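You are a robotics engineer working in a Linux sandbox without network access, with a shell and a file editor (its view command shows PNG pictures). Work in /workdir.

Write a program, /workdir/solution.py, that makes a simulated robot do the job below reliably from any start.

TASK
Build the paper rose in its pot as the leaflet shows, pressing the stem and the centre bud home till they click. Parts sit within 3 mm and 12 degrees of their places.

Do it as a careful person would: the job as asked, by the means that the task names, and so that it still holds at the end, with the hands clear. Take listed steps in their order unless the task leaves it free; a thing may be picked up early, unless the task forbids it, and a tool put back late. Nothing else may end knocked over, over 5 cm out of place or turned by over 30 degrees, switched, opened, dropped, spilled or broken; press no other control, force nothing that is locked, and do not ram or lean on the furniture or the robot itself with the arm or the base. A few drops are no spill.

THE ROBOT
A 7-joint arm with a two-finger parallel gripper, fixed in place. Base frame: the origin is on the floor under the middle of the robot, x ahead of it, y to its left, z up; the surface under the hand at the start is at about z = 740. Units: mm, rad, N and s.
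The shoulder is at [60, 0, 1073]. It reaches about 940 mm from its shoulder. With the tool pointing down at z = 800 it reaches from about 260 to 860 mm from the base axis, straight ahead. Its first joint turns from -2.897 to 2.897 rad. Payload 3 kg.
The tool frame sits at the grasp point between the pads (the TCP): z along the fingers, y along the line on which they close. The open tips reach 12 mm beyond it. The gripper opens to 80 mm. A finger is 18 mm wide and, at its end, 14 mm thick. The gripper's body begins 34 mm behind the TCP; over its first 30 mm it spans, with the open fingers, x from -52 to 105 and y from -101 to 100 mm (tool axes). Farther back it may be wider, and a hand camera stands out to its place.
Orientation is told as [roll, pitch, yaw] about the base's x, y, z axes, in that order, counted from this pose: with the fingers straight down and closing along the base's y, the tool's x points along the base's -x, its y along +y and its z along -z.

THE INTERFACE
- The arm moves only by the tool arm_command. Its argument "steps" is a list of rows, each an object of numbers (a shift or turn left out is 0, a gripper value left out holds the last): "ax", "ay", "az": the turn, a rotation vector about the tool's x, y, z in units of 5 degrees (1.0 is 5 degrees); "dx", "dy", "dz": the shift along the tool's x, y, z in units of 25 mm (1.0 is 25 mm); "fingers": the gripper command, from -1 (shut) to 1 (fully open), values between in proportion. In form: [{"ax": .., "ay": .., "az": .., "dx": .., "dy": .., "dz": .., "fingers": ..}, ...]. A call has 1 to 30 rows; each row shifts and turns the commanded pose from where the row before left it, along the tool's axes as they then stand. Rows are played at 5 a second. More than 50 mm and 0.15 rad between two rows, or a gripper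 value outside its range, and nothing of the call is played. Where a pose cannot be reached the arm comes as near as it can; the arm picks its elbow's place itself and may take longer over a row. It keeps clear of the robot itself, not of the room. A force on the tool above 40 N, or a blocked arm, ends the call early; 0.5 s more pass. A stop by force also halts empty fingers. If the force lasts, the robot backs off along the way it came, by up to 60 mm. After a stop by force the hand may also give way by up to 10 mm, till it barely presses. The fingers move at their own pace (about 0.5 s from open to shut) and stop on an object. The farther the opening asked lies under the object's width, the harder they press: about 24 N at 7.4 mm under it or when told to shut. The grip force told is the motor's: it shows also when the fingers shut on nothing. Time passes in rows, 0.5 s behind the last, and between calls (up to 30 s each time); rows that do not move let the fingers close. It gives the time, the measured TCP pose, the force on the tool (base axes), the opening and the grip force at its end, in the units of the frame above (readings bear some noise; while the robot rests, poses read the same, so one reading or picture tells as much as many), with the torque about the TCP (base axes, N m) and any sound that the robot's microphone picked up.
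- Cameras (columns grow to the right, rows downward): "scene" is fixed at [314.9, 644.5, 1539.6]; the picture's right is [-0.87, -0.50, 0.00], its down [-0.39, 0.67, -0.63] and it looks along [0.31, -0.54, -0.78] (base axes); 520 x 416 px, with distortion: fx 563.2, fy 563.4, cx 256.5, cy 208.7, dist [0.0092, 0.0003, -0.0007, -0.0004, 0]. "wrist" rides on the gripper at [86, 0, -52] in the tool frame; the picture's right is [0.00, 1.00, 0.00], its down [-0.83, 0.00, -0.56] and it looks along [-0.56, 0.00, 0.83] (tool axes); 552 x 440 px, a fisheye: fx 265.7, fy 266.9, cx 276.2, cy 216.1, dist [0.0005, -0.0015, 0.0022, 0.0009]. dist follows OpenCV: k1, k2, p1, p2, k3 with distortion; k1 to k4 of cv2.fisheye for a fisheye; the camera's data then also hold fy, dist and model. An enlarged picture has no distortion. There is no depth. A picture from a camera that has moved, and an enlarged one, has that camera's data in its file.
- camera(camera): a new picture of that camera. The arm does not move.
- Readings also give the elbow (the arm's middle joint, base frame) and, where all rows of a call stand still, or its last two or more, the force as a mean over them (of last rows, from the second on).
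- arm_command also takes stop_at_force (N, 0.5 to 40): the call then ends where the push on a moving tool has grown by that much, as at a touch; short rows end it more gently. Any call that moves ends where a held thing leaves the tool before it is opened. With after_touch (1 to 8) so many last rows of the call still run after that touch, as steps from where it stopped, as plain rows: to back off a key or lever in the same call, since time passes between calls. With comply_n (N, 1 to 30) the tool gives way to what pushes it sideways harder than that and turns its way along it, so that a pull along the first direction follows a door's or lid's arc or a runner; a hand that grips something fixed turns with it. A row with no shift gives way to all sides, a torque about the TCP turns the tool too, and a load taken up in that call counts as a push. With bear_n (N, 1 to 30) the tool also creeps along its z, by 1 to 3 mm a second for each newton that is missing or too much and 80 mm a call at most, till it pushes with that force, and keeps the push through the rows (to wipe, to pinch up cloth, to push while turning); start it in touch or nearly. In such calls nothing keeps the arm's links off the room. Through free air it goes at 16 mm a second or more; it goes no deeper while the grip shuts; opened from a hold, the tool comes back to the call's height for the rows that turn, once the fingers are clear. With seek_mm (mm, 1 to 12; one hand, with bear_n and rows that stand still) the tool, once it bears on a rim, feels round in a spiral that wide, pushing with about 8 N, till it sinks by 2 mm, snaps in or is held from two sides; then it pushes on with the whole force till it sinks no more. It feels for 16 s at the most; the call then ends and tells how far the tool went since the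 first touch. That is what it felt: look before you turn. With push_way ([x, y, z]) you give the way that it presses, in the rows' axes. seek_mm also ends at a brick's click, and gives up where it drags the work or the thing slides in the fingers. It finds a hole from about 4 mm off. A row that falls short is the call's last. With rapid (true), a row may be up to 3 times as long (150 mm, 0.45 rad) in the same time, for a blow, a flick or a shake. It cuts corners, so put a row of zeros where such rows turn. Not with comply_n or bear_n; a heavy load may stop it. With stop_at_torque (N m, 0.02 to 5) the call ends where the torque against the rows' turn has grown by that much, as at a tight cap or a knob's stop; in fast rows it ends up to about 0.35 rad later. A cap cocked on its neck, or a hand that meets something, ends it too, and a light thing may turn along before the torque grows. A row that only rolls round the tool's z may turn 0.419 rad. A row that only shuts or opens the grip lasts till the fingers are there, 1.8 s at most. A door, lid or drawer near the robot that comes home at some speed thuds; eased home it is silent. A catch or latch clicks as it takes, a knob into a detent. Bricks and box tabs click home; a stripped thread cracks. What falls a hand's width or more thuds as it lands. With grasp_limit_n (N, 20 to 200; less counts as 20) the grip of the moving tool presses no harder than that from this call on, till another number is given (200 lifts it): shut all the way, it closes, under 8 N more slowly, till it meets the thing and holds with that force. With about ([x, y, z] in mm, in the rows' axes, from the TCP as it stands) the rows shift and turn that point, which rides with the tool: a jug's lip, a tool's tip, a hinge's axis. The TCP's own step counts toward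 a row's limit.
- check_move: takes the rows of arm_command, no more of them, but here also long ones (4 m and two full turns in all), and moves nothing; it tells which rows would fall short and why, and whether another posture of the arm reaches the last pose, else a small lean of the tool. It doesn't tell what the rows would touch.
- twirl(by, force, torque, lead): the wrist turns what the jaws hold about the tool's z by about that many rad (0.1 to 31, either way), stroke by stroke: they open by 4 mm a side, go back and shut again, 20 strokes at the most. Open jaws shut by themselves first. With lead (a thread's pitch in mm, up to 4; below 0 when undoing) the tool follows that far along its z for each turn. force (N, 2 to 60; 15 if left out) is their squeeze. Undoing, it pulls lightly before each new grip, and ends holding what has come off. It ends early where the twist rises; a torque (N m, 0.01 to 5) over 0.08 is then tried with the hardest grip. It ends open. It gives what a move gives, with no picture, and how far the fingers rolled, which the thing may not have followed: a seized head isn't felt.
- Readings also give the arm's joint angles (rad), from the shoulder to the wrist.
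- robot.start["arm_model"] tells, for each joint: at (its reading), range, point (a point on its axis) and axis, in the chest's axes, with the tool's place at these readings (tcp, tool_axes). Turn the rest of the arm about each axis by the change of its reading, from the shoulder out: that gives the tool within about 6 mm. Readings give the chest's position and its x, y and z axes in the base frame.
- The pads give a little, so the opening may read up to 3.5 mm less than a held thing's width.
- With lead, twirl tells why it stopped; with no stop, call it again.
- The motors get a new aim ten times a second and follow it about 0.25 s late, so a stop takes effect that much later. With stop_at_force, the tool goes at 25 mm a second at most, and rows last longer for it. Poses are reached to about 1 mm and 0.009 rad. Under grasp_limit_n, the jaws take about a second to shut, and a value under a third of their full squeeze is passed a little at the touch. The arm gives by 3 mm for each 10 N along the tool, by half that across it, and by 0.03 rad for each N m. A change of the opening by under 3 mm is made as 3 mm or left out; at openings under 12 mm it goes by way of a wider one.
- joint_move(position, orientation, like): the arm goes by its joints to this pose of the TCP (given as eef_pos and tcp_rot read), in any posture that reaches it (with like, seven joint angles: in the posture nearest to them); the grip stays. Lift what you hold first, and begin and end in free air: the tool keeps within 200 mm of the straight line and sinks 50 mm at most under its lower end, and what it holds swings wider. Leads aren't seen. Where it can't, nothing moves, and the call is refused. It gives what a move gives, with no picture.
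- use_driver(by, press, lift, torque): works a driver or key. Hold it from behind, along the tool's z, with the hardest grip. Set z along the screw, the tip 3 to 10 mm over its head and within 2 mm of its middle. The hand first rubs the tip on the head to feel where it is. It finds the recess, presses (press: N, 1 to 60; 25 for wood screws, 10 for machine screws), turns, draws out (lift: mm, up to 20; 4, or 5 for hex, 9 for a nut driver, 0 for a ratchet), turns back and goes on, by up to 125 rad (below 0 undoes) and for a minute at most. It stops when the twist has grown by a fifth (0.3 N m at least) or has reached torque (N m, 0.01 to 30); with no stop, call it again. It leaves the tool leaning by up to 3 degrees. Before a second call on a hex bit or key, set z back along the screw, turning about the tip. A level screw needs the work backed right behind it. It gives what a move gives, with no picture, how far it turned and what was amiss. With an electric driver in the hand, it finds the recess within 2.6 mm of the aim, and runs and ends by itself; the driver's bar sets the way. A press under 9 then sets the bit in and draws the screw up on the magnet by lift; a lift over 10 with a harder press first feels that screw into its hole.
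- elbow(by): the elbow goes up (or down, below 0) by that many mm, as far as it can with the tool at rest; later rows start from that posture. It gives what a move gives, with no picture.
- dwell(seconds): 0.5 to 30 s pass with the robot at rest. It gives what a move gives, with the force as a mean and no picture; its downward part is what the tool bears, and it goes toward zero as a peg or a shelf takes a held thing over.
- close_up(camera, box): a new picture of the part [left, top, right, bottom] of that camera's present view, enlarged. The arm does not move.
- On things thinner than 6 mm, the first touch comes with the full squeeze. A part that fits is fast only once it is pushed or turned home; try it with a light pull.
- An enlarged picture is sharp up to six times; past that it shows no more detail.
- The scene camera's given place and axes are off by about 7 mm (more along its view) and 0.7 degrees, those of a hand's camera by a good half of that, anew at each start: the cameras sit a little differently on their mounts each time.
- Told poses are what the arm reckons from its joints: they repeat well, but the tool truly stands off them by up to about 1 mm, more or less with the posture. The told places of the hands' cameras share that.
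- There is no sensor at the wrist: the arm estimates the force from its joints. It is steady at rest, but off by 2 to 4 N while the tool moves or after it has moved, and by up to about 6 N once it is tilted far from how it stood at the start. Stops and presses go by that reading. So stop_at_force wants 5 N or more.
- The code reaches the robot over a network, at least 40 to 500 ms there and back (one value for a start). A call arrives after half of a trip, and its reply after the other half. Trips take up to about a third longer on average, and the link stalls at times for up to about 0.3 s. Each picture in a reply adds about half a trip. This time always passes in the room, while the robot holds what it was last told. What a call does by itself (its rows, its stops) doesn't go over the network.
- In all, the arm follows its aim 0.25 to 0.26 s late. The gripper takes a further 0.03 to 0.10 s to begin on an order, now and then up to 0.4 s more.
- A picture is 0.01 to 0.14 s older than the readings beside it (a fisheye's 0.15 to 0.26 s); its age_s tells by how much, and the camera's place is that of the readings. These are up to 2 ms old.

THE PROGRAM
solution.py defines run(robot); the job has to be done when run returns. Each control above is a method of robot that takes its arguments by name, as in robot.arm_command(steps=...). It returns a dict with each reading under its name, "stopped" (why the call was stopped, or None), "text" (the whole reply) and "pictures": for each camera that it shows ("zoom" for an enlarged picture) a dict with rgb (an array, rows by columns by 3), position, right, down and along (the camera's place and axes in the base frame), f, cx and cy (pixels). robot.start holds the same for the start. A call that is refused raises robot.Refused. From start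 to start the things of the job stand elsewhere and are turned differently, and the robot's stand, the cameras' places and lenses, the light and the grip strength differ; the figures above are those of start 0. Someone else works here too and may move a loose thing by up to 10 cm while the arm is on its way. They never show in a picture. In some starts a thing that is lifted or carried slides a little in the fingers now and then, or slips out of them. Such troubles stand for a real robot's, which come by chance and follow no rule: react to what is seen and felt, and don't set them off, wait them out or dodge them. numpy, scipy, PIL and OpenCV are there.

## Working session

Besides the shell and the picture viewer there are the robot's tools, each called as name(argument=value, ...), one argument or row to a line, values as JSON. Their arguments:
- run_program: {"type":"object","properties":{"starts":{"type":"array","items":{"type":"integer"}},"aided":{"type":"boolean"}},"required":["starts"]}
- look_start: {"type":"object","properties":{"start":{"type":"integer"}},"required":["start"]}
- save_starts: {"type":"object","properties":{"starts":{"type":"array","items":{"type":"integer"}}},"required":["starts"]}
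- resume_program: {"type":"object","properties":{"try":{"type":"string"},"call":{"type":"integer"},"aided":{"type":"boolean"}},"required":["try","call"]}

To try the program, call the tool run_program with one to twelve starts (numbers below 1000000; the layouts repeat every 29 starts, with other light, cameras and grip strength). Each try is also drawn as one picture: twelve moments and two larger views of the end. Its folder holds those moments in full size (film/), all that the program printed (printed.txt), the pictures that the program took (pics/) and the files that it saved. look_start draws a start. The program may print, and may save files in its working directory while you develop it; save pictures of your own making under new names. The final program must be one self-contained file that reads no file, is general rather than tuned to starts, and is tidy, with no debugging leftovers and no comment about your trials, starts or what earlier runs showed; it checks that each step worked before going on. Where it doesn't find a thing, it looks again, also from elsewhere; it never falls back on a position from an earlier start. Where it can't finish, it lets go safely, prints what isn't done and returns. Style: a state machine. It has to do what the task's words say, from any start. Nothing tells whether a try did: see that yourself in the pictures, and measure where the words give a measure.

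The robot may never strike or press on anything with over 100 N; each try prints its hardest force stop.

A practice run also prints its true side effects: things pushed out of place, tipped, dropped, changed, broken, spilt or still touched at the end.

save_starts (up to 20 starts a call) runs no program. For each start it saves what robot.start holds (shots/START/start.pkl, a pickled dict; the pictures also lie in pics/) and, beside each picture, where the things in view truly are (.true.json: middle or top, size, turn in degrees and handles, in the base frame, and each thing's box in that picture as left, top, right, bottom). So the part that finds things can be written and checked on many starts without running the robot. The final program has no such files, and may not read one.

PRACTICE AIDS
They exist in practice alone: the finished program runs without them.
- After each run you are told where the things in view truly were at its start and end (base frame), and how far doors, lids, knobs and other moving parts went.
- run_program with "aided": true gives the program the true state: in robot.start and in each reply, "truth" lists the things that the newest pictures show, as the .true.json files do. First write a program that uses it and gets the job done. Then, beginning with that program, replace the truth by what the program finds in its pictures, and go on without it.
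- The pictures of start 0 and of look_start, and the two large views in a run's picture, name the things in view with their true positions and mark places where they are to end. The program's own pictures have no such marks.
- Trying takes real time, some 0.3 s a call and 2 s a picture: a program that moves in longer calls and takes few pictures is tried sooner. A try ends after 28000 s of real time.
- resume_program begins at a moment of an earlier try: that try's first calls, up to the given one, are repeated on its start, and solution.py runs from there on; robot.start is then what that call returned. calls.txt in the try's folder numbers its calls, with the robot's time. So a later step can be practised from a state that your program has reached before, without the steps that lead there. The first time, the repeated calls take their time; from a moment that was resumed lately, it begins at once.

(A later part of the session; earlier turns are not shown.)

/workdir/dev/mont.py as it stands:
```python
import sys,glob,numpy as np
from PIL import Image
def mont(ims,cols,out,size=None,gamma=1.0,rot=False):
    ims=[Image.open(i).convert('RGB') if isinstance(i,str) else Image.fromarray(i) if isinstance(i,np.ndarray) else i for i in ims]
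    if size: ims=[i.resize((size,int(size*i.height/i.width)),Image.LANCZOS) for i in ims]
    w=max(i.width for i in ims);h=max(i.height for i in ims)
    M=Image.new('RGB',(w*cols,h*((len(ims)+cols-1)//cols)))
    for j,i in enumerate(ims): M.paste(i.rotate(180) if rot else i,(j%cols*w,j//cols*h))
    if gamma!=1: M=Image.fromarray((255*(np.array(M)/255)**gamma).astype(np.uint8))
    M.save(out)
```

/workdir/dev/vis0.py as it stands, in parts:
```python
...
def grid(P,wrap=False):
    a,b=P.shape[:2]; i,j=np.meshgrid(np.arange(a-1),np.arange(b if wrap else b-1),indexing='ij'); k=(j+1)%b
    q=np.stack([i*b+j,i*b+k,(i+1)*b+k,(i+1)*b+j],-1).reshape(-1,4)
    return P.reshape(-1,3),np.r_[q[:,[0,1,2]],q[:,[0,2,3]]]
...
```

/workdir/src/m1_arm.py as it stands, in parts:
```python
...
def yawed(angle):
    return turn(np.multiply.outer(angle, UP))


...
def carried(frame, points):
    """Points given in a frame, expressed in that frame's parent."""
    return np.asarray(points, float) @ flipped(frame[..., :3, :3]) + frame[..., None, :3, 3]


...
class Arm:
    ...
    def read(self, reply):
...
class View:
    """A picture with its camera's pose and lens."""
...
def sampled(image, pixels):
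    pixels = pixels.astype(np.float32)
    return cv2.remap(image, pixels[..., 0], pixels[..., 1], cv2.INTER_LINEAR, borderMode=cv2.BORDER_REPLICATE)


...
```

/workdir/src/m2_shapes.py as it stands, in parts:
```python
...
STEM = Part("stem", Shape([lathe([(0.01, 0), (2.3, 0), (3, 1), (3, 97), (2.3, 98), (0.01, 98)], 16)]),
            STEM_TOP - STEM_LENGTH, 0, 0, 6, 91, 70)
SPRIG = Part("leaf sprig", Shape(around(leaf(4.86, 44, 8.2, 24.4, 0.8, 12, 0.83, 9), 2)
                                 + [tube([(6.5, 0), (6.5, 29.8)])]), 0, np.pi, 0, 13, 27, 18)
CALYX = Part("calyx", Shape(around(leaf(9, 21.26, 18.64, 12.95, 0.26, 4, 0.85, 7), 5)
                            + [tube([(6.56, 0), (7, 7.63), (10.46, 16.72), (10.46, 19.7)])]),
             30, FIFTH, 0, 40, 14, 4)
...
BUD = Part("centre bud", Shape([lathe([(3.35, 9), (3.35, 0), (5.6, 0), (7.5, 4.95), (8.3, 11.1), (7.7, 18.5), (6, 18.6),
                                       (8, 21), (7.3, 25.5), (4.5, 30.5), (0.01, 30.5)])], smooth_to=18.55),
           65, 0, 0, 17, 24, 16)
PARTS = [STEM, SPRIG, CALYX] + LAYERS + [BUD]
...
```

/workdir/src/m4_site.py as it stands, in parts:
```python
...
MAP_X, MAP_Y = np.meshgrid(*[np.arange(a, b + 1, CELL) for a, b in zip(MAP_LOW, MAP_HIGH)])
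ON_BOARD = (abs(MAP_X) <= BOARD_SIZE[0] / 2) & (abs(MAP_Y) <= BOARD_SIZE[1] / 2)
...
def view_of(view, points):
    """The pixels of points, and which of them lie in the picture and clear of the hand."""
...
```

run_program(
  starts=[0,12],
  aided=true,
)

```text
start 0: the program ran to its end; ended at 100 s after 111 calls; force stops 0; side effects: none; picture: runs/018_start0/film.png
truly, at the start (base frame, mm): leaf sprig middle [686.0, 428.0, 764.0], turned -109.0 degrees; green calyx middle [460.0, 68.0, 750.0], turned -34.0 degrees; white petal layer middle [622.0, -5.0, 760.0], turned 178.0 degrees; cream petal layer middle [605.0, 373.0, 760.0], turned 100.0 degrees; pale pink petal layer middle [564.0, 282.0, 760.0], turned -62.0 degrees; deep pink petal layer middle [597.0, -76.0, 760.0], turned -47.0 degrees; red petal layer middle [693.0, 333.0, 760.0], turned 164.0 degrees; rose stem middle [687.0, 295.0, 798.0], turned -90.0 degrees; centre bud middle [569.0, 177.0, 757.0], turned -18.0 degrees; plaster-filled flower pot middle [657.0, 190.0, 774.0], turned -90.0 degrees; rose project board middle [617.0, 190.0, 754.0], turned -90.0 degrees
truly, at the end (base frame, mm): leaf sprig middle [686.0, 428.0, 764.0], turned -109.0 degrees; green calyx middle [460.0, 68.0, 750.0], turned -34.0 degrees; white petal layer middle [622.0, -5.0, 760.0], turned 178.0 degrees; cream petal layer middle [605.0, 373.0, 760.0], turned 100.0 degrees; pale pink petal layer middle [564.0, 282.0, 760.0], turned -62.0 degrees; deep pink petal layer middle [597.0, -76.0, 760.0], turned -47.0 degrees; red petal layer middle [693.0, 333.0, 760.0], turned 164.0 degrees; rose stem middle [687.0, 295.0, 798.0], turned -90.0 degrees; centre bud middle [569.0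, 177.0, 757.0], turned -18.0 degrees; rose project board middle [617.0, 190.0, 754.0], turned -90.0 degrees; plaster-filled flower pot middle [657.0, 190.0, 774.0], turned -90.0 degrees; rose leaflet middle [876.0, 156.0, 873.0], turned -90.0 degrees
stem 0.3 [-0.  0.  0. 23.] [ 0.3  0.7  0.3  1.3 -0.2  1.1  0.3]
leaf sprig 0.2 [ -0.  -0.   0. 167.] [ 0.3  1.1  0.7  1.1 -0.6  1.2 -2. ]
calyx 0.2 [  0.  -0.   0. 188.] [-1.7  0.2  1.5  2.8 -0.6  0.4 -2.9]
white petal layer 0.2 [ -0.   0.   0. 180.] [-1.1  0.5  0.9  2.3 -0.7  0.6 -2.8]
cream petal layer 0.2 [  0.  -0.   0. 167.] [ 0.1  0.9  0.8  1.7 -0.7  0.9 -1.8]
pale pink petal layer 0.2 [ -0.  -0.   0. 162.] [-0.5  0.4  0.9  2.4 -0.7  0.6 -1.9]
deep pink petal layer 0.3 [ -0.  -0.   0. 173.] [-1.2  0.4  0.9  2.4 -0.6  0.6 -2.8]
red petal layer 0.2 [  6. -13.   0. 206.] [-0.2  0.8  0.8  1.9 -1.1  0.6 -2.3]
centre bud 0.3 [ -0.  -0.   0. 197.] [-0.9  0.5  1.   2.4 -0.8  0.6 -2.7]

start 12: the program ran to its end; ended at 96 s after 113 calls; force stops 0; side effects: none; picture: runs/018_start12/film.png
truly, at the start (base frame, mm): leaf sprig middle [863.0, 351.0, 764.0], turned 38.0 degrees; green calyx middle [759.0, 52.0, 759.0], turned -68.0 degrees; white petal layer middle [629.0, -86.0, 757.0], turned -125.0 degrees; cream petal layer middle [701.0, 404.0, 760.0], turned -32.0 degrees; pale pink petal layer middle [652.0, 114.0, 760.0], turned 159.0 degrees; deep pink petal layer middle [591.0, 30.0, 751.0], turned 91.0 degrees; red petal layer middle [825.0, -116.0, 760.0], turned -170.0 degrees; rose stem middle [837.0, 245.0, 798.0], turned -90.0 degrees; centre bud middle [703.0, 157.0, 757.0], turned 116.0 degrees
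truly, at the end (base frame, mm): leaf sprig middle [863.0, 351.0, 764.0], turned 38.0 degrees; green calyx middle [759.0, 52.0, 759.0], turned -68.0 degrees; white petal layer middle [629.0, -86.0, 757.0], turned -125.0 degrees; cream petal layer middle [701.0, 404.0, 760.0], turned -32.0 degrees; pale pink petal layer middle [652.0, 114.0, 760.0], turned 159.0 degrees; deep pink petal layer middle [591.0, 30.0, 751.0], turned 91.0 degrees; rose stem middle [837.0, 245.0, 798.0], turned -90.0 degrees; centre bud middle [703.0, 157.0, 757.0], turned 116.0 degrees; rose project board middle [767.0, 140.0, 754.0], turned -90.0 degrees; plaster-filled flower pot middle [807.0, 140.0, 774.0], turned -90.0 degrees; rose leaflet middle [1043.0, 133.0, 873.0], turned -85.0 degrees
stem 0.3 [  4. -14.   0. 196.] [ 0.2  0.7  0.   1.6  0.   0.6 -3.2]
leaf sprig 0.2 [  6. -14.   0. 202.] [ 0.5  0.9  0.   1.2 -0.   0.7 -3. ]
calyx 0.2 [  0.   0.   0. 184.] [ 0.1  0.6 -0.1  1.8  0.1  0.7 -3.3]
white petal layer 0.3 [  0.   0.   0. 172.] [-0.1  0.3 -0.2  2.3  0.1  0.5 -3.4]
cream petal layer 0.3 [  0.  -0.   0. 165.] [ 0.7  1.  -0.   1.1  0.   1.  -2.2]
pale pink petal layer 0.3 [ -0.  -0.   0. 145.] [ 0.4  0.3 -0.2  2.3  0.1  0.5 -2.4]
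deep pink petal layer 0.2 [ -0.  -0.   0. 138.] [ 0.3  0.2 -0.2  2.6  0.1  0.4 -2.4]
red petal layer 0.3 [  0.  -0.   0. 172.] [-0.1  0.8 -0.2  1.4  0.1  0.9 -3.3]
centre bud 0.2 [  0.  -0.   0. 193.] [ 0.3  0.5 -0.   2.   0.   0.7 -3. ]
```

```bash
cd /workdir; cat runs/018*/printed.txt
```

```text
stem 0.3 [-0.  0.  0. 23.] [ 0.3  0.7  0.3  1.3 -0.2  1.1  0.3]
leaf sprig 0.2 [ -0.  -0.   0. 167.] [ 0.3  1.1  0.7  1.1 -0.6  1.2 -2. ]
calyx 0.2 [  0.  -0.   0. 188.] [-1.7  0.2  1.5  2.8 -0.6  0.4 -2.9]
white petal layer 0.2 [ -0.   0.   0. 180.] [-1.1  0.5  0.9  2.3 -0.7  0.6 -2.8]
cream petal layer 0.2 [  0.  -0.   0. 167.] [ 0.1  0.9  0.8  1.7 -0.7  0.9 -1.8]
pale pink petal layer 0.2 [ -0.  -0.   0. 162.] [-0.5  0.4  0.9  2.4 -0.7  0.6 -1.9]
deep pink petal layer 0.3 [ -0.  -0.   0. 173.] [-1.2  0.4  0.9  2.4 -0.6  0.6 -2.8]
red petal layer 0.2 [  6. -13.   0. 206.] [-0.2  0.8  0.8  1.9 -1.1  0.6 -2.3]
centre bud 0.3 [ -0.  -0.   0. 197.] [-0.9  0.5  1.   2.4 -0.8  0.6 -2.7]
stem 0.3 [  4. -14.   0. 196.] [ 0.2  0.7  0.   1.6  0.   0.6 -3.2]
leaf sprig 0.2 [  6. -14.   0. 202.] [ 0.5  0.9  0.   1.2 -0.   0.7 -3. ]
calyx 0.2 [  0.   0.   0. 184.] [ 0.1  0.6 -0.1  1.8  0.1  0.7 -3.3]
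white petal layer 0.3 [  0.   0.   0. 172.] [-0.1  0.3 -0.2  2.3  0.1  0.5 -3.4]
cream petal layer 0.3 [  0.  -0.   0. 165.] [ 0.7  1.  -0.   1.1  0.   1.  -2.2]
pale pink petal layer 0.3 [ -0.  -0.   0. 145.] [ 0.4  0.3 -0.2  2.3  0.1  0.5 -2.4]
deep pink petal layer 0.2 [ -0.  -0.   0. 138.] [ 0.3  0.2 -0.2  2.6  0.1  0.4 -2.4]
red petal layer 0.3 [  0.  -0.   0. 172.] [-0.1  0.8 -0.2  1.4  0.1  0.9 -3.3]
centre bud 0.2 [  0.  -0.   0. 193.] [ 0.3  0.5 -0.   2.   0.   0.7 -3. ]
```

```bash
cd /workdir/dev; sed -i '/time.process_time()-t0,1),np.degrees/d' d1.py; cat ../src/m1_arm.py ../src/m2_shapes.py ../src/m4_site.py ../src/m5_plan.py d1.py > ../solution.py
```

```text
(no output)
```

run_program(
  starts=[1,2,4,5,8,10,11,16,18,19,26,28],
  aided=true,
)

```text
start 1: the program ran to its end; ended at 98 s after 113 calls; force stops 0; side effects: none; picture: runs/019_start1/film.png
truly, at the start (base frame, mm): leaf sprig middle [422.0, 695.0, 764.0], turned -98.0 degrees; green calyx middle [301.0, 607.0, 759.0], turned -150.0 degrees; white petal layer middle [716.0, 387.0, 760.0], turned -120.0 degrees; cream petal layer middle [349.0, 438.0, 751.0], turned -119.0 degrees; pale pink petal layer middle [629.0, 365.0, 760.0], turned -153.0 degrees; deep pink petal layer middle [611.0, 229.0, 760.0], turned 173.0 degrees; red petal layer middle [451.0, 241.0, 751.0], turned -75.0 degrees; rose stem middle [525.0, 588.0, 798.0], turned -45.0 degrees; centre bud middle [521.0, 394.0, 764.0], turned -45.0 degrees
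truly, at the end (base frame, mm): leaf sprig middle [422.0, 695.0, 764.0], turned -98.0 degrees; green calyx middle [301.0, 607.0, 759.0], turned -150.0 degrees; white petal layer middle [716.0, 387.0, 760.0], turned -120.0 degrees; cream petal layer middle [349.0, 438.0, 751.0], turned -119.0 degrees; pale pink petal layer middle [629.0, 365.0, 760.0], turned -153.0 degrees; deep pink petal layer middle [611.0, 229.0, 760.0], turned 173.0 degrees; red petal layer middle [451.0, 241.0, 751.0], turned -75.0 degrees; rose stem middle [525.0, 588.0, 798.0], turned -45.0 degrees; centre bud middle [521.0, 394.0, 764.0], turned -45.0 degrees; plaster-filled flower pot middle [578.0, 493.0, 774.0], turned -45.0 degrees; rose project board middle [549.0, 465.0, 754.0], turned -45.0 degrees; rose leaflet middle [744.0, 655.0, 873.0], turned -49.0 degrees

start 2: the program ran to its end; ended at 99 s after 113 calls; force stops 0; side effects: none; picture: runs/019_start2/film.png
truly, at the start (base frame, mm): leaf sprig middle [158.0, 723.0, 764.0], turned -41.0 degrees; green calyx middle [307.0, 783.0, 759.0], turned 87.0 degrees; white petal layer middle [431.0, 404.0, 760.0], turned 47.0 degrees; cream petal layer middle [259.0, 706.0, 760.0], turned -150.0 degrees; pale pink petal layer middle [525.0, 344.0, 760.0], turned 42.0 degrees; deep pink petal layer middle [499.0, 514.0, 760.0], turned -48.0 degrees; red petal layer middle [327.0, 582.0, 760.0], turned -86.0 degrees; rose stem middle [383.0, 730.0, 798.0], turned -45.0 degrees; centre bud middle [399.0, 696.0, 757.0], turned -97.0 degrees
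truly, at the end (base frame, mm): leaf sprig middle [158.0, 723.0, 764.0], turned -41.0 degrees; green calyx middle [307.0, 783.0, 759.0], turned 87.0 degrees; white petal layer middle [431.0, 404.0, 760.0], turned 47.0 degrees; cream petal layer middle [259.0, 706.0, 760.0], turned -150.0 degrees; pale pink petal layer middle [525.0, 344.0, 760.0], turned 42.0 degrees; deep pink petal layer middle [499.0, 514.0, 760.0], turned -48.0 degrees; red petal layer middle [327.0, 582.0, 760.0], turned -86.0 degrees; rose stem middle [383.0, 730.0, 798.0], turned -45.0 degrees; centre bud middle [399.0, 696.0, 757.0], turned -97.0 degrees; plaster-filled flower pot middle [436.0, 634.0, 774.0], turned -45.0 degrees; rose project board middle [408.0, 606.0, 754.0], turned -45.0 degrees; rose leaflet middle [619.0, 761.0, 873.0], turned -47.0 degrees

start 4: the program ran to its end; ended at 104 s after 111 calls; force stops 0; side effects: none; picture: runs/019_start4/film.png
truly, at the start (base frame, mm): leaf sprig middle [668.0, 312.0, 764.0], turned 89.0 degrees; green calyx middle [494.0, 162.0, 759.0], turned 63.0 degrees; white petal layer middle [730.0, -236.0, 760.0], turned -13.0 degrees; cream petal layer middle [500.0, 275.0, 760.0], turned 112.0 degrees; pale pink petal layer middle [495.0, 47.0, 760.0], turned -166.0 degrees; deep pink petal layer middle [370.0, -90.0, 751.0], turned -171.0 degrees; red petal layer middle [554.0, -241.0, 760.0], turned -52.0 degrees; rose stem middle [687.0, 145.0, 798.0], turned -90.0 degrees; centre bud middle [578.0, 69.0, 757.0], turned 112.0 degrees; plaster-filled flower pot middle [657.0, 40.0, 774.0], turned -90.0 degrees; rose project board middle [617.0, 40.0, 754.0], turned -90.0 degrees
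truly, at the end (base frame, mm): leaf sprig middle [668.0, 312.0, 764.0], turned 89.0 degrees; green calyx middle [494.0, 162.0, 759.0], turned 63.0 degrees; white petal layer middle [730.0, -236.0, 760.0], turned -13.0 degrees; cream petal layer middle [500.0, 275.0, 760.0], turned 112.0 degrees; pale pink petal layer middle [495.0, 47.0, 760.0], turned -166.0 degrees; deep pink petal layer middle [370.0, -90.0, 751.0], turned -171.0 degrees; red petal layer middle [554.0, -241.0, 760.0], turned -52.0 degrees; rose stem middle [687.0, 145.0, 798.0], turned -90.0 degrees; centre bud middle [578.0, 69.0, 757.0], turned 112.0 degrees; plaster-filled flower pot middle [657.0, 40.0, 774.0], turned -90.0 degrees; rose project board middle [617.0, 40.0, 754.0], turned -90.0 degrees; rose leaflet middle [890.0, 100.0, 873.0], turned -85.0 degrees

start 5: the program ran to its end; ended at 119 s after 113 calls; force stops 0; side effects: none; picture: runs/019_start5/film.png
truly, at the start (base frame, mm): leaf sprig middle [699.0, 419.0, 764.0], turned 89.0 degrees; green calyx middle [619.0, 466.0, 759.0], turned 75.0 degrees; white petal layer middle [527.0, 118.0, 756.0], turned -123.0 degrees; cream petal layer middle [538.0, 294.0, 760.0], turned 12.0 degrees; pale pink petal layer middle [766.0, -23.0, 760.0], turned -96.0 degrees; deep pink petal layer middle [741.0, -97.0, 760.0], turned 162.0 degrees; red petal layer middle [649.0, 268.0, 760.0], turned 171.0 degrees; rose stem middle [737.0, 295.0, 798.0], turned -90.0 degrees; centre bud middle [600.0, 225.0, 757.0], turned 147.0 degrees; floral cloth middle [794.0, -325.0, 766.0], its own corners [[837.0, -369.0, 740.0], [747.0, -463.0, 758.0], [662.0, -245.0, 740.0], [809.0, -143.0, 740.0]], 29% lying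 open
truly, at the end (base frame, mm): leaf sprig middle [699.0, 419.0, 764.0], turned 89.0 degrees; green calyx middle [619.0, 466.0, 759.0], turned 75.0 degrees; white petal layer middle [527.0, 118.0, 756.0], turned -123.0 degrees; cream petal layer middle [538.0, 294.0, 760.0], turned 12.0 degrees; red petal layer middle [649.0, 268.0, 760.0], turned 171.0 degrees; rose stem middle [737.0, 295.0, 798.0], turned -90.0 degrees; centre bud middle [600.0, 225.0, 757.0], turned 147.0 degrees; rose project board middle [667.0, 190.0, 754.0], turned -90.0 degrees; plaster-filled flower pot middle [707.0, 190.0, 774.0], turned -90.0 degrees; rose leaflet middle [931.0, 232.0, 873.0], turned -86.0 degrees

start 8: the program ran to its end; ended at 98 s after 113 calls; force stops 0; side effects: none; picture: runs/019_start8/film.png
truly, at the start (base frame, mm): leaf sprig middle [425.0, 760.0, 764.0], turned -39.0 degrees; green calyx middle [399.0, 327.0, 750.0], turned 125.0 degrees; white petal layer middle [702.0, 381.0, 760.0], turned 64.0 degrees; cream petal layer middle [332.0, 682.0, 760.0], turned 138.0 degrees; pale pink petal layer middle [569.0, 433.0, 760.0], turned -179.0 degrees; deep pink petal layer middle [525.0, 343.0, 760.0], turned -62.0 degrees; red petal layer middle [430.0, 384.0, 752.0], turned 164.0 degrees; rose stem middle [454.0, 659.0, 798.0], turned -45.0 degrees; centre bud middle [481.0, 464.0, 757.0], turned 51.0 degrees; rose project board middle [479.0, 535.0, 754.0], turned -45.0 degrees; plaster-filled flower pot middle [507.0, 564.0, 774.0], turned -45.0 degrees
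truly, at the end (base frame, mm): leaf sprig middle [425.0, 760.0, 764.0], turned -39.0 degrees; green calyx middle [399.0, 327.0, 750.0], turned 125.0 degrees; white petal layer middle [702.0, 381.0, 760.0], turned 64.0 degrees; cream petal layer middle [332.0, 682.0, 760.0], turned 138.0 degrees; pale pink petal layer middle [569.0, 433.0, 760.0], turned -179.0 degrees; deep pink petal layer middle [525.0, 343.0, 760.0], turned -62.0 degrees; red petal layer middle [430.0, 384.0, 752.0], turned 164.0 degrees; rose stem middle [454.0, 659.0, 798.0], turned -45.0 degrees; centre bud middle [481.0, 464.0, 757.0], turned 51.0 degrees; rose project board middle [479.0, 535.0, 754.0], turned -45.0 degrees; plaster-filled flower pot middle [507.0, 564.0, 774.0], turned -45.0 degrees; rose leaflet middle [726.0, 692.0, 873.0], turned -41.0 degrees

start 10: the program ran to its end; ended at 97 s after 111 calls; force stops 0; side effects: none; picture: runs/019_start10/film.png
truly, at the start (base frame, mm): leaf sprig middle [460.0, 247.0, 752.0], turned -105.0 degrees; green calyx middle [577.0, 305.0, 759.0], turned 157.0 degrees; white petal layer middle [722.0, -173.0, 760.0], turned 152.0 degrees; cream petal layer middle [506.0, 132.0, 760.0], turned 116.0 degrees; pale pink petal layer middle [681.0, -81.0, 760.0], turned -132.0 degrees; deep pink petal layer middle [611.0, 180.0, 760.0], turned 151.0 degrees; red petal layer middle [403.0, -158.0, 751.0], turned 92.0 degrees; rose stem middle [687.0, 195.0, 798.0], turned -90.0 degrees; centre bud middle [578.0, 27.0, 757.0], turned 126.0 degrees; plaster-filled flower pot middle [657.0, 90.0, 774.0], turned -90.0 degrees; rose project board middle [617.0, 90.0, 754.0], turned -90.0 degrees; rose leaflet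 middle [868.0, 135.0, 873.0], turned -88.0 degrees
truly, at the end (base frame, mm): leaf sprig middle [460.0, 247.0, 752.0], turned -105.0 degrees; green calyx middle [577.0, 305.0, 759.0], turned 157.0 degrees; white petal layer middle [722.0, -173.0, 760.0], turned 152.0 degrees; cream petal layer middle [506.0, 132.0, 760.0], turned 116.0 degrees; pale pink petal layer middle [681.0, -81.0, 760.0], turned -132.0 degrees; deep pink petal layer middle [611.0, 180.0, 760.0], turned 151.0 degrees; red petal layer middle [403.0, -158.0, 751.0], turned 92.0 degrees; rose stem middle [687.0, 195.0, 798.0], turned -90.0 degrees; centre bud middle [578.0, 27.0, 757.0], turned 126.0 degrees; plaster-filled flower pot middle [657.0, 90.0, 774.0], turned -90.0 degrees; rose project board middle [617.0, 90.0, 754.0], turned -90.0 degrees; rose leaflet middle [868.0, 135.0, 873.0], turned -88.0 degrees

start 11: the program ran to its end; ended at 121 s after 113 calls; force stops 0; side effects: none; picture: runs/019_start11/film.png
truly, at the start (base frame, mm): leaf sprig middle [593.0, 198.0, 764.0], turned -46.0 degrees; green calyx middle [591.0, -52.0, 759.0], turned -173.0 degrees; white petal layer middle [714.0, -151.0, 760.0], turned -170.0 degrees; cream petal layer middle [579.0, 301.0, 757.0], turned -79.0 degrees; pale pink petal layer middle [825.0, -8.0, 760.0], turned 81.0 degrees; deep pink petal layer middle [525.0, -39.0, 751.0], turned 109.0 degrees; red petal layer middle [820.0, 190.0, 760.0], turned 27.0 degrees; rose stem middle [787.0, 195.0, 798.0], turned -90.0 degrees; centre bud middle [691.0, 42.0, 757.0], turned 5.0 degrees
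truly, at the end (base frame, mm): leaf sprig middle [593.0, 198.0, 764.0], turned -46.0 degrees; green calyx middle [591.0, -52.0, 759.0], turned -173.0 degrees; white petal layer middle [714.0, -151.0, 760.0], turned -170.0 degrees; cream petal layer middle [579.0, 301.0, 757.0], turned -79.0 degrees; pale pink petal layer middle [825.0, -8.0, 760.0], turned 81.0 degrees; deep pink petal layer middle [525.0, -39.0, 751.0], turned 109.0 degrees; red petal layer middle [820.0, 190.0, 760.0], turned 27.0 degrees; rose stem middle [787.0, 195.0, 798.0], turned -90.0 degrees; centre bud middle [691.0, 42.0, 757.0], turned 5.0 degrees; rose project board middle [717.0, 90.0, 754.0], turned -90.0 degrees; plaster-filled flower pot middle [757.0, 90.0, 774.0], turned -90.0 degrees; rose leaflet middle [997.0, 86.0, 873.0], turned -91.0 degrees

start 16: the program ran to its end; ended at 97 s after 113 calls; force stops 0; side effects: none; picture: runs/019_start16/film.png
truly, at the start (base frame, mm): leaf sprig middle [130.0, 717.0, 764.0], turned -61.0 degrees; green calyx middle [209.0, 826.0, 759.0], turned 66.0 degrees; white petal layer middle [624.0, 456.0, 760.0], turned -60.0 degrees; cream petal layer middle [193.0, 626.0, 757.0], turned 134.0 degrees; pale pink petal layer middle [437.0, 412.0, 760.0], turned -167.0 degrees; deep pink petal layer middle [525.0, 461.0, 760.0], turned -56.0 degrees; red petal layer middle [542.0, 331.0, 760.0], turned 129.0 degrees; rose stem middle [383.0, 730.0, 798.0], turned -45.0 degrees; centre bud middle [336.0, 605.0, 757.0], turned -177.0 degrees; plaster-filled flower pot middle [436.0, 634.0, 774.0], turned -45.0 degrees; rose project board middle [408.0, 606.0, 754.0], turned -45.0 degrees
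truly, at the end (base frame, mm): leaf sprig middle [130.0, 717.0, 764.0], turned -61.0 degrees; green calyx middle [209.0, 826.0, 759.0], turned 66.0 degrees; cream petal layer middle [193.0, 626.0, 757.0], turned 134.0 degrees; pale pink petal layer middle [437.0, 412.0, 760.0], turned -167.0 degrees; rose stem middle [383.0, 730.0, 798.0], turned -45.0 degrees; centre bud middle [336.0, 605.0, 757.0], turned -177.0 degrees; rose project board middle [408.0, 606.0, 754.0], turned -45.0 degrees; plaster-filled flower pot middle [436.0, 634.0, 774.0], turned -45.0 degrees; rose leaflet middle [565.0, 846.0, 873.0], turned -50.0 degrees

start 18: the program ran to its end; ended at 100 s after 111 calls; force stops 0; side effects: none; picture: runs/019_start18/film.png
truly, at the start (base frame, mm): leaf sprig middle [780.0, 339.0, 764.0], turned -81.0 degrees; green calyx middle [653.0, 488.0, 750.0], turned 14.0 degrees; white petal layer middle [581.0, -146.0, 760.0], turned 56.0 degrees; cream petal layer middle [571.0, 448.0, 757.0], turned -4.0 degrees; pale pink petal layer middle [570.0, 166.0, 760.0], turned 28.0 degrees; deep pink petal layer middle [459.0, 63.0, 751.0], turned 53.0 degrees; red petal layer middle [656.0, -69.0, 760.0], turned -101.0 degrees; rose stem middle [737.0, 245.0, 798.0], turned -90.0 degrees; centre bud middle [660.0, 209.0, 757.0], turned 8.0 degrees
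truly, at the end (base frame, mm): leaf sprig middle [780.0, 339.0, 764.0], turned -81.0 degrees; green calyx middle [653.0, 488.0, 750.0], turned 14.0 degrees; white petal layer middle [581.0, -146.0, 760.0], turned 56.0 degrees; cream petal layer middle [571.0, 448.0, 757.0], turned -4.0 degrees; pale pink petal layer middle [570.0, 166.0, 760.0], turned 28.0 degrees; deep pink petal layer middle [459.0, 63.0, 751.0], turned 53.0 degrees; rose stem middle [737.0, 245.0, 798.0], turned -90.0 degrees; centre bud middle [660.0, 209.0, 757.0], turned 8.0 degrees; plaster-filled flower pot middle [707.0, 140.0, 774.0], turned -90.0 degrees; rose project board middle [667.0, 140.0, 754.0], turned -90.0 degrees; rose leaflet middle [921.0, 83.0, 873.0], turned -87.0 degrees

start 19: the program ran to its end; ended at 90 s after 92 calls; force stops 0; side effects: none; picture: runs/019_start19/film.png
truly, at the start (base frame, mm): leaf sprig middle [472.0, 660.0, 764.0], turned -67.0 degrees; green calyx middle [408.0, 335.0, 750.0], turned 168.0 degrees; white petal layer middle [743.0, 288.0, 760.0], turned -172.0 degrees; cream petal layer middle [571.0, 467.0, 760.0], turned -136.0 degrees; pale pink petal layer middle [596.0, 158.0, 751.0], turned 53.0 degrees; deep pink petal layer middle [644.0, 203.0, 760.0], turned -165.0 degrees; red petal layer middle [810.0, 143.0, 752.0], turned 52.0 degrees; rose stem middle [595.0, 518.0, 798.0], turned -45.0 degrees; centre bud middle [569.0, 373.0, 757.0], turned -119.0 degrees
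truly, at the end (base frame, mm): leaf sprig middle [472.0, 660.0, 764.0], turned -67.0 degrees; green calyx middle [408.0, 335.0, 750.0], turned 168.0 degrees; white petal layer middle [743.0, 288.0, 760.0], turned -172.0 degrees; cream petal layer middle [571.0, 467.0, 760.0], turned -136.0 degrees; pale pink petal layer middle [596.0, 158.0, 751.0], turned 53.0 degrees; deep pink petal layer middle [644.0, 203.0, 760.0], turned -165.0 degrees; red petal layer middle [810.0, 143.0, 752.0], turned 52.0 degrees; rose stem middle [595.0, 518.0, 798.0], turned -45.0 degrees; centre bud middle [569.0, 373.0, 757.0], turned -119.0 degrees; rose project board middle [620.0, 394.0, 754.0], turned -45.0 degrees; plaster-filled flower pot middle [648.0, 422.0, 774.0], turned -45.0 degrees; rose leaflet middle [856.0, 549.0, 873.0], turned -46.0 degrees
pot no viewpoint is in reach

start 26: the program ran to its end; ended at 94 s after 92 calls; force stops 0; side effects: none; picture: runs/019_start26/film.png
truly, at the start (base frame, mm): leaf sprig middle [269.0, 786.0, 764.0], turned -14.0 degrees; green calyx middle [378.0, 716.0, 759.0], turned 161.0 degrees; white petal layer middle [530.0, 464.0, 760.0], turned 7.0 degrees; cream petal layer middle [246.0, 609.0, 751.0], turned 32.0 degrees; pale pink petal layer middle [403.0, 440.0, 751.0], turned -168.0 degrees; deep pink petal layer middle [554.0, 598.0, 760.0], turned 179.0 degrees; red petal layer middle [681.0, 469.0, 760.0], turned -9.0 degrees; rose stem middle [419.0, 765.0, 798.0], turned -45.0 degrees; centre bud middle [395.0, 609.0, 757.0], turned 71.0 degrees; rose project board middle [443.0, 641.0, 754.0], turned -45.0 degrees
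truly, at the end (base frame, mm): leaf sprig middle [269.0, 786.0, 764.0], turned -14.0 degrees; green calyx middle [378.0, 716.0, 759.0], turned 161.0 degrees; white petal layer middle [530.0, 464.0, 760.0], turned 7.0 degrees; cream petal layer middle [246.0, 609.0, 751.0], turned 32.0 degrees; pale pink petal layer middle [403.0, 440.0, 751.0], turned -168.0 degrees; deep pink petal layer middle [554.0, 598.0, 760.0], turned 179.0 degrees; red petal layer middle [681.0, 469.0, 760.0], turned -9.0 degrees; rose stem middle [419.0, 765.0, 798.0], turned -45.0 degrees; centre bud middle [395.0, 609.0, 757.0], turned 71.0 degrees; rose project board middle [443.0, 641.0, 754.0], turned -45.0 degrees; plaster-filled flower pot middle [472.0, 670.0, 774.0], turned -45.0 degrees; rose leaflet middle [643.0, 820.0, 873.0], turned -41.0 degrees
pot no viewpoint is in reach

start 28: the program ran to its end; ended at 101 s after 113 calls; force stops 0; side effects: none; picture: runs/019_start28/film.png
truly, at the start (base frame, mm): leaf sprig middle [174.0, 834.0, 752.0], turned -140.0 degrees; green calyx middle [276.0, 810.0, 759.0], turned 132.0 degrees; white petal layer middle [379.0, 395.0, 751.0], turned -18.0 degrees; cream petal layer middle [322.0, 674.0, 760.0], turned 161.0 degrees; pale pink petal layer middle [558.0, 602.0, 760.0], turned 75.0 degrees; deep pink petal layer middle [632.0, 535.0, 760.0], turned -71.0 degrees; red petal layer middle [534.0, 332.0, 760.0], turned 147.0 degrees; rose stem middle [383.0, 730.0, 798.0], turned -45.0 degrees; centre bud middle [393.0, 542.0, 757.0], turned 89.0 degrees; plaster-filled flower pot middle [436.0, 634.0, 774.0], turned -45.0 degrees; rose project board middle [408.0, 606.0, 754.0], turned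 -45.0 degrees
truly, at the end (base frame, mm): leaf sprig middle [174.0, 834.0, 752.0], turned -140.0 degrees; green calyx middle [276.0, 810.0, 759.0], turned 132.0 degrees; white petal layer middle [379.0, 395.0, 751.0], turned -18.0 degrees; cream petal layer middle [322.0, 674.0, 760.0], turned 161.0 degrees; pale pink petal layer middle [558.0, 602.0, 760.0], turned 75.0 degrees; deep pink petal layer middle [632.0, 535.0, 760.0], turned -71.0 degrees; red petal layer middle [534.0, 332.0, 760.0], turned 147.0 degrees; rose stem middle [383.0, 730.0, 798.0], turned -45.0 degrees; centre bud middle [393.0, 542.0, 757.0], turned 89.0 degrees; rose project board middle [408.0, 606.0, 754.0], turned -45.0 degrees; plaster-filled flower pot middle [436.0, 634.0, 774.0], turned -45.0 degrees; rose leaflet middle [571.0, 842.0, 873.0], turned -48.0 degrees
```

```bash
cd /workdir; ls runs | tail -13; du -sh runs; df -h . | tail -1
```

```text
018_start12
019_start1
019_start10
019_start11
019_start16
019_start18
019_start19
019_start2
019_start26
019_start28
019_start4
019_start5
019_start8
848M	runs
/dev/vda        252G  2.3G   79G   3% /
```

```bash
cd /workdir/dev; cat > lib.py <<'E'
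import sys,pickle,json,time,glob,os
for _f in sorted(glob.glob('/workdir/src/m[1-6]*.py')): exec(compile(open(_f).read(),_f,'exec'))
from mont import mont
np.set_printoptions(suppress=True,linewidth=200)
def mkview(d):
    v=View.__new__(View); v.__dict__.update(d); return v
def logs(pat=('018','019')):
    out={}
    for p in pat:
        for f in glob.glob(f'/workdir/runs/{p}_start*/log.pkl'): out[int(f.split('start')[1].split('/')[0])]=pickle.load(open(f,'rb'))
    return dict(sorted(out.items()))
TN={'stem':'rose stem','calyx':'green calyx'}
def tname(p): return TN.get(p.name,p.name)
E
cat > t_mos.py <<'E'
from lib import *
ims=[]
for s,L in logs().items():
    views=[mkview(d) for d in L['over']]; B=L['board']
    pts=carried(B,np.stack([MAP_X,MAP_Y,0*MAP_X+3],-1).reshape(-1,3)).reshape(MAP_X.shape+(3,))
    best=np.zeros(MAP_X.shape); M=np.zeros(MAP_X.shape+(3,),np.uint8)
    for v in views:
        px,seen=view_of(v,pts); ray=v.camera[:3,3]-pts; st=seen*ray[...,2]/norm(ray,axis=-1)
        k=st>best; M[k]=sampled(v.rgb,px)[k]; best=np.maximum(best,st)
    ims.append(M[::-1][60:400])
mont(ims[:12],3,'../pics/a.png',size=640)
E
python t_mos.py
```

```text
(no output)
```

View /workdir/pics/a.png

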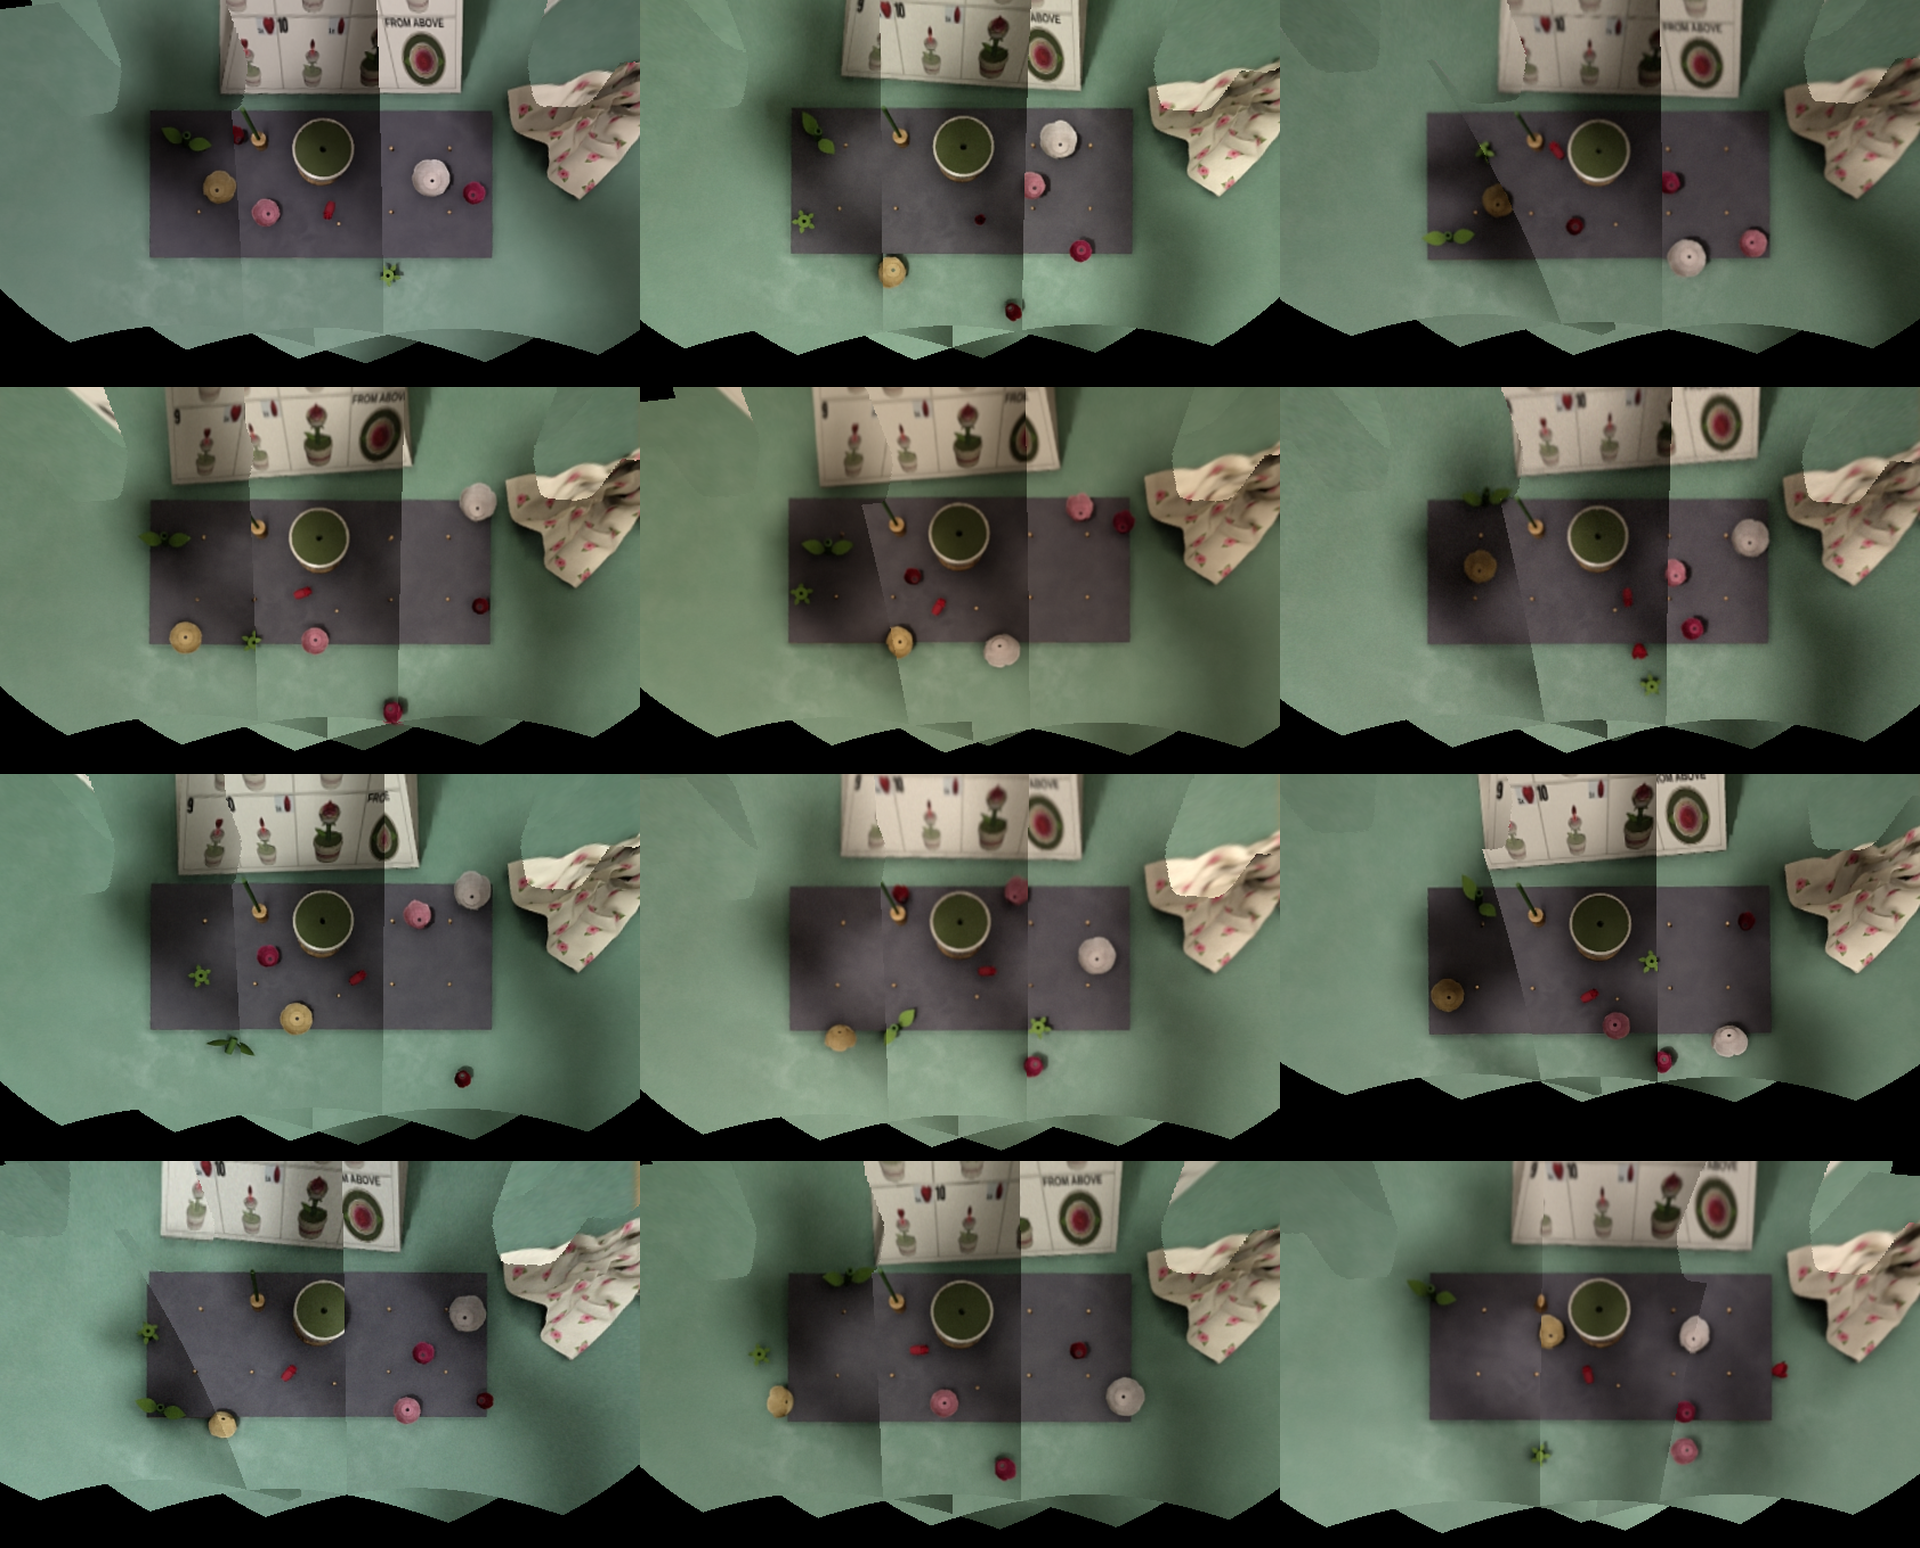

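```bash
cd /workdir/dev; cat > t_col.py <<'E'
from lib import *
import matplotlib; matplotlib.use('Agg'); import matplotlib.pyplot as plt
def chroma(rgb):
    l=np.log(rgb.astype(np.float32)+4); return np.stack([l[...,0]-l[...,1],l[...,2]-l[...,1]],-1), np.log(rgb.astype(np.float32).mean(-1)+4)
fig,ax=plt.subplots(1,2,figsize=(20,10)); cols=dict(zip([p.name for p in PARTS],['k','g','lime','gray','gold','pink','m','darkred','r']))
for s,L in logs().items():
    views=[mkview(d) for d in L['over']]; B=L['board']
    pts=carried(B,np.stack([MAP_X,MAP_Y,0*MAP_X],-1).reshape(-1,3)).reshape(MAP_X.shape+(3,))
    for v in views:
        px,seen=view_of(v,pts); top=sampled(v.rgb,px); c,b=chroma(top)
        cb=np.median(c[seen&ON_BOARD],0); cm=np.median(c[seen&~ON_BOARD&(MAP_Y<130)],0); bb=np.median(b[seen&ON_BOARD]); bm=np.median(b[seen&~ON_BOARD&(MAP_Y<130)])
        print(s,cb.round(2),(cm-cb).round(2),(bm-bb).round(2),end=' | ')
        for m,cc in ((seen&ON_BOARD,'b'),(seen&~ON_BOARD&(MAP_Y<130)&(MAP_X<300),'c')):
            q=c[m][::600]-cb; ax[0].plot(q[:,0],q[:,1],'.',color=cc,ms=1)
        for p in PARTS:
            t=L['truth'][tname(p)]; P=np.array(t['centre'],float)
            if p is SPRIG: P=P+yawed(rad(t['yaw']))[:,0]*24
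            if p is STEM: P[2]=800
            ray=v.camera[:3,3]-P
            if ray[2]/norm(ray)<.75: continue
            r=1 if p is STEM else 5 if p in(BUD,CALYX,SPRIG) else p.width*.3
            g=P+np.stack(np.meshgrid(np.linspace(-r,r,7),np.linspace(-r,r,7),[0]),-1).reshape(7,7,3)
            u,ok=view_of(v,g)
            if not ok.all(): continue
            c1,b1=chroma(sampled(v.rgb,u)); q=np.median(c1.reshape(-1,2),0)-cb
            ax[0].plot(*q,'o',color=cols[p.name]); ax[1].plot(q[0],np.median(b1)-bb,'o',color=cols[p.name])
    print()
ax[0].grid(); ax[1].grid(); plt.tight_layout(); plt.savefig('../pics/a.png',dpi=80)
E
python t_col.py
```

```text
Traceback (most recent call last):
  File "/workdir/dev/t_col.py", line 2, in <module>
    import matplotlib; matplotlib.use('Agg'); import matplotlib.pyplot as plt
    ^^^^^^^^^^^^^^^^^
ModuleNotFoundError: No module named 'matplotlib'
```

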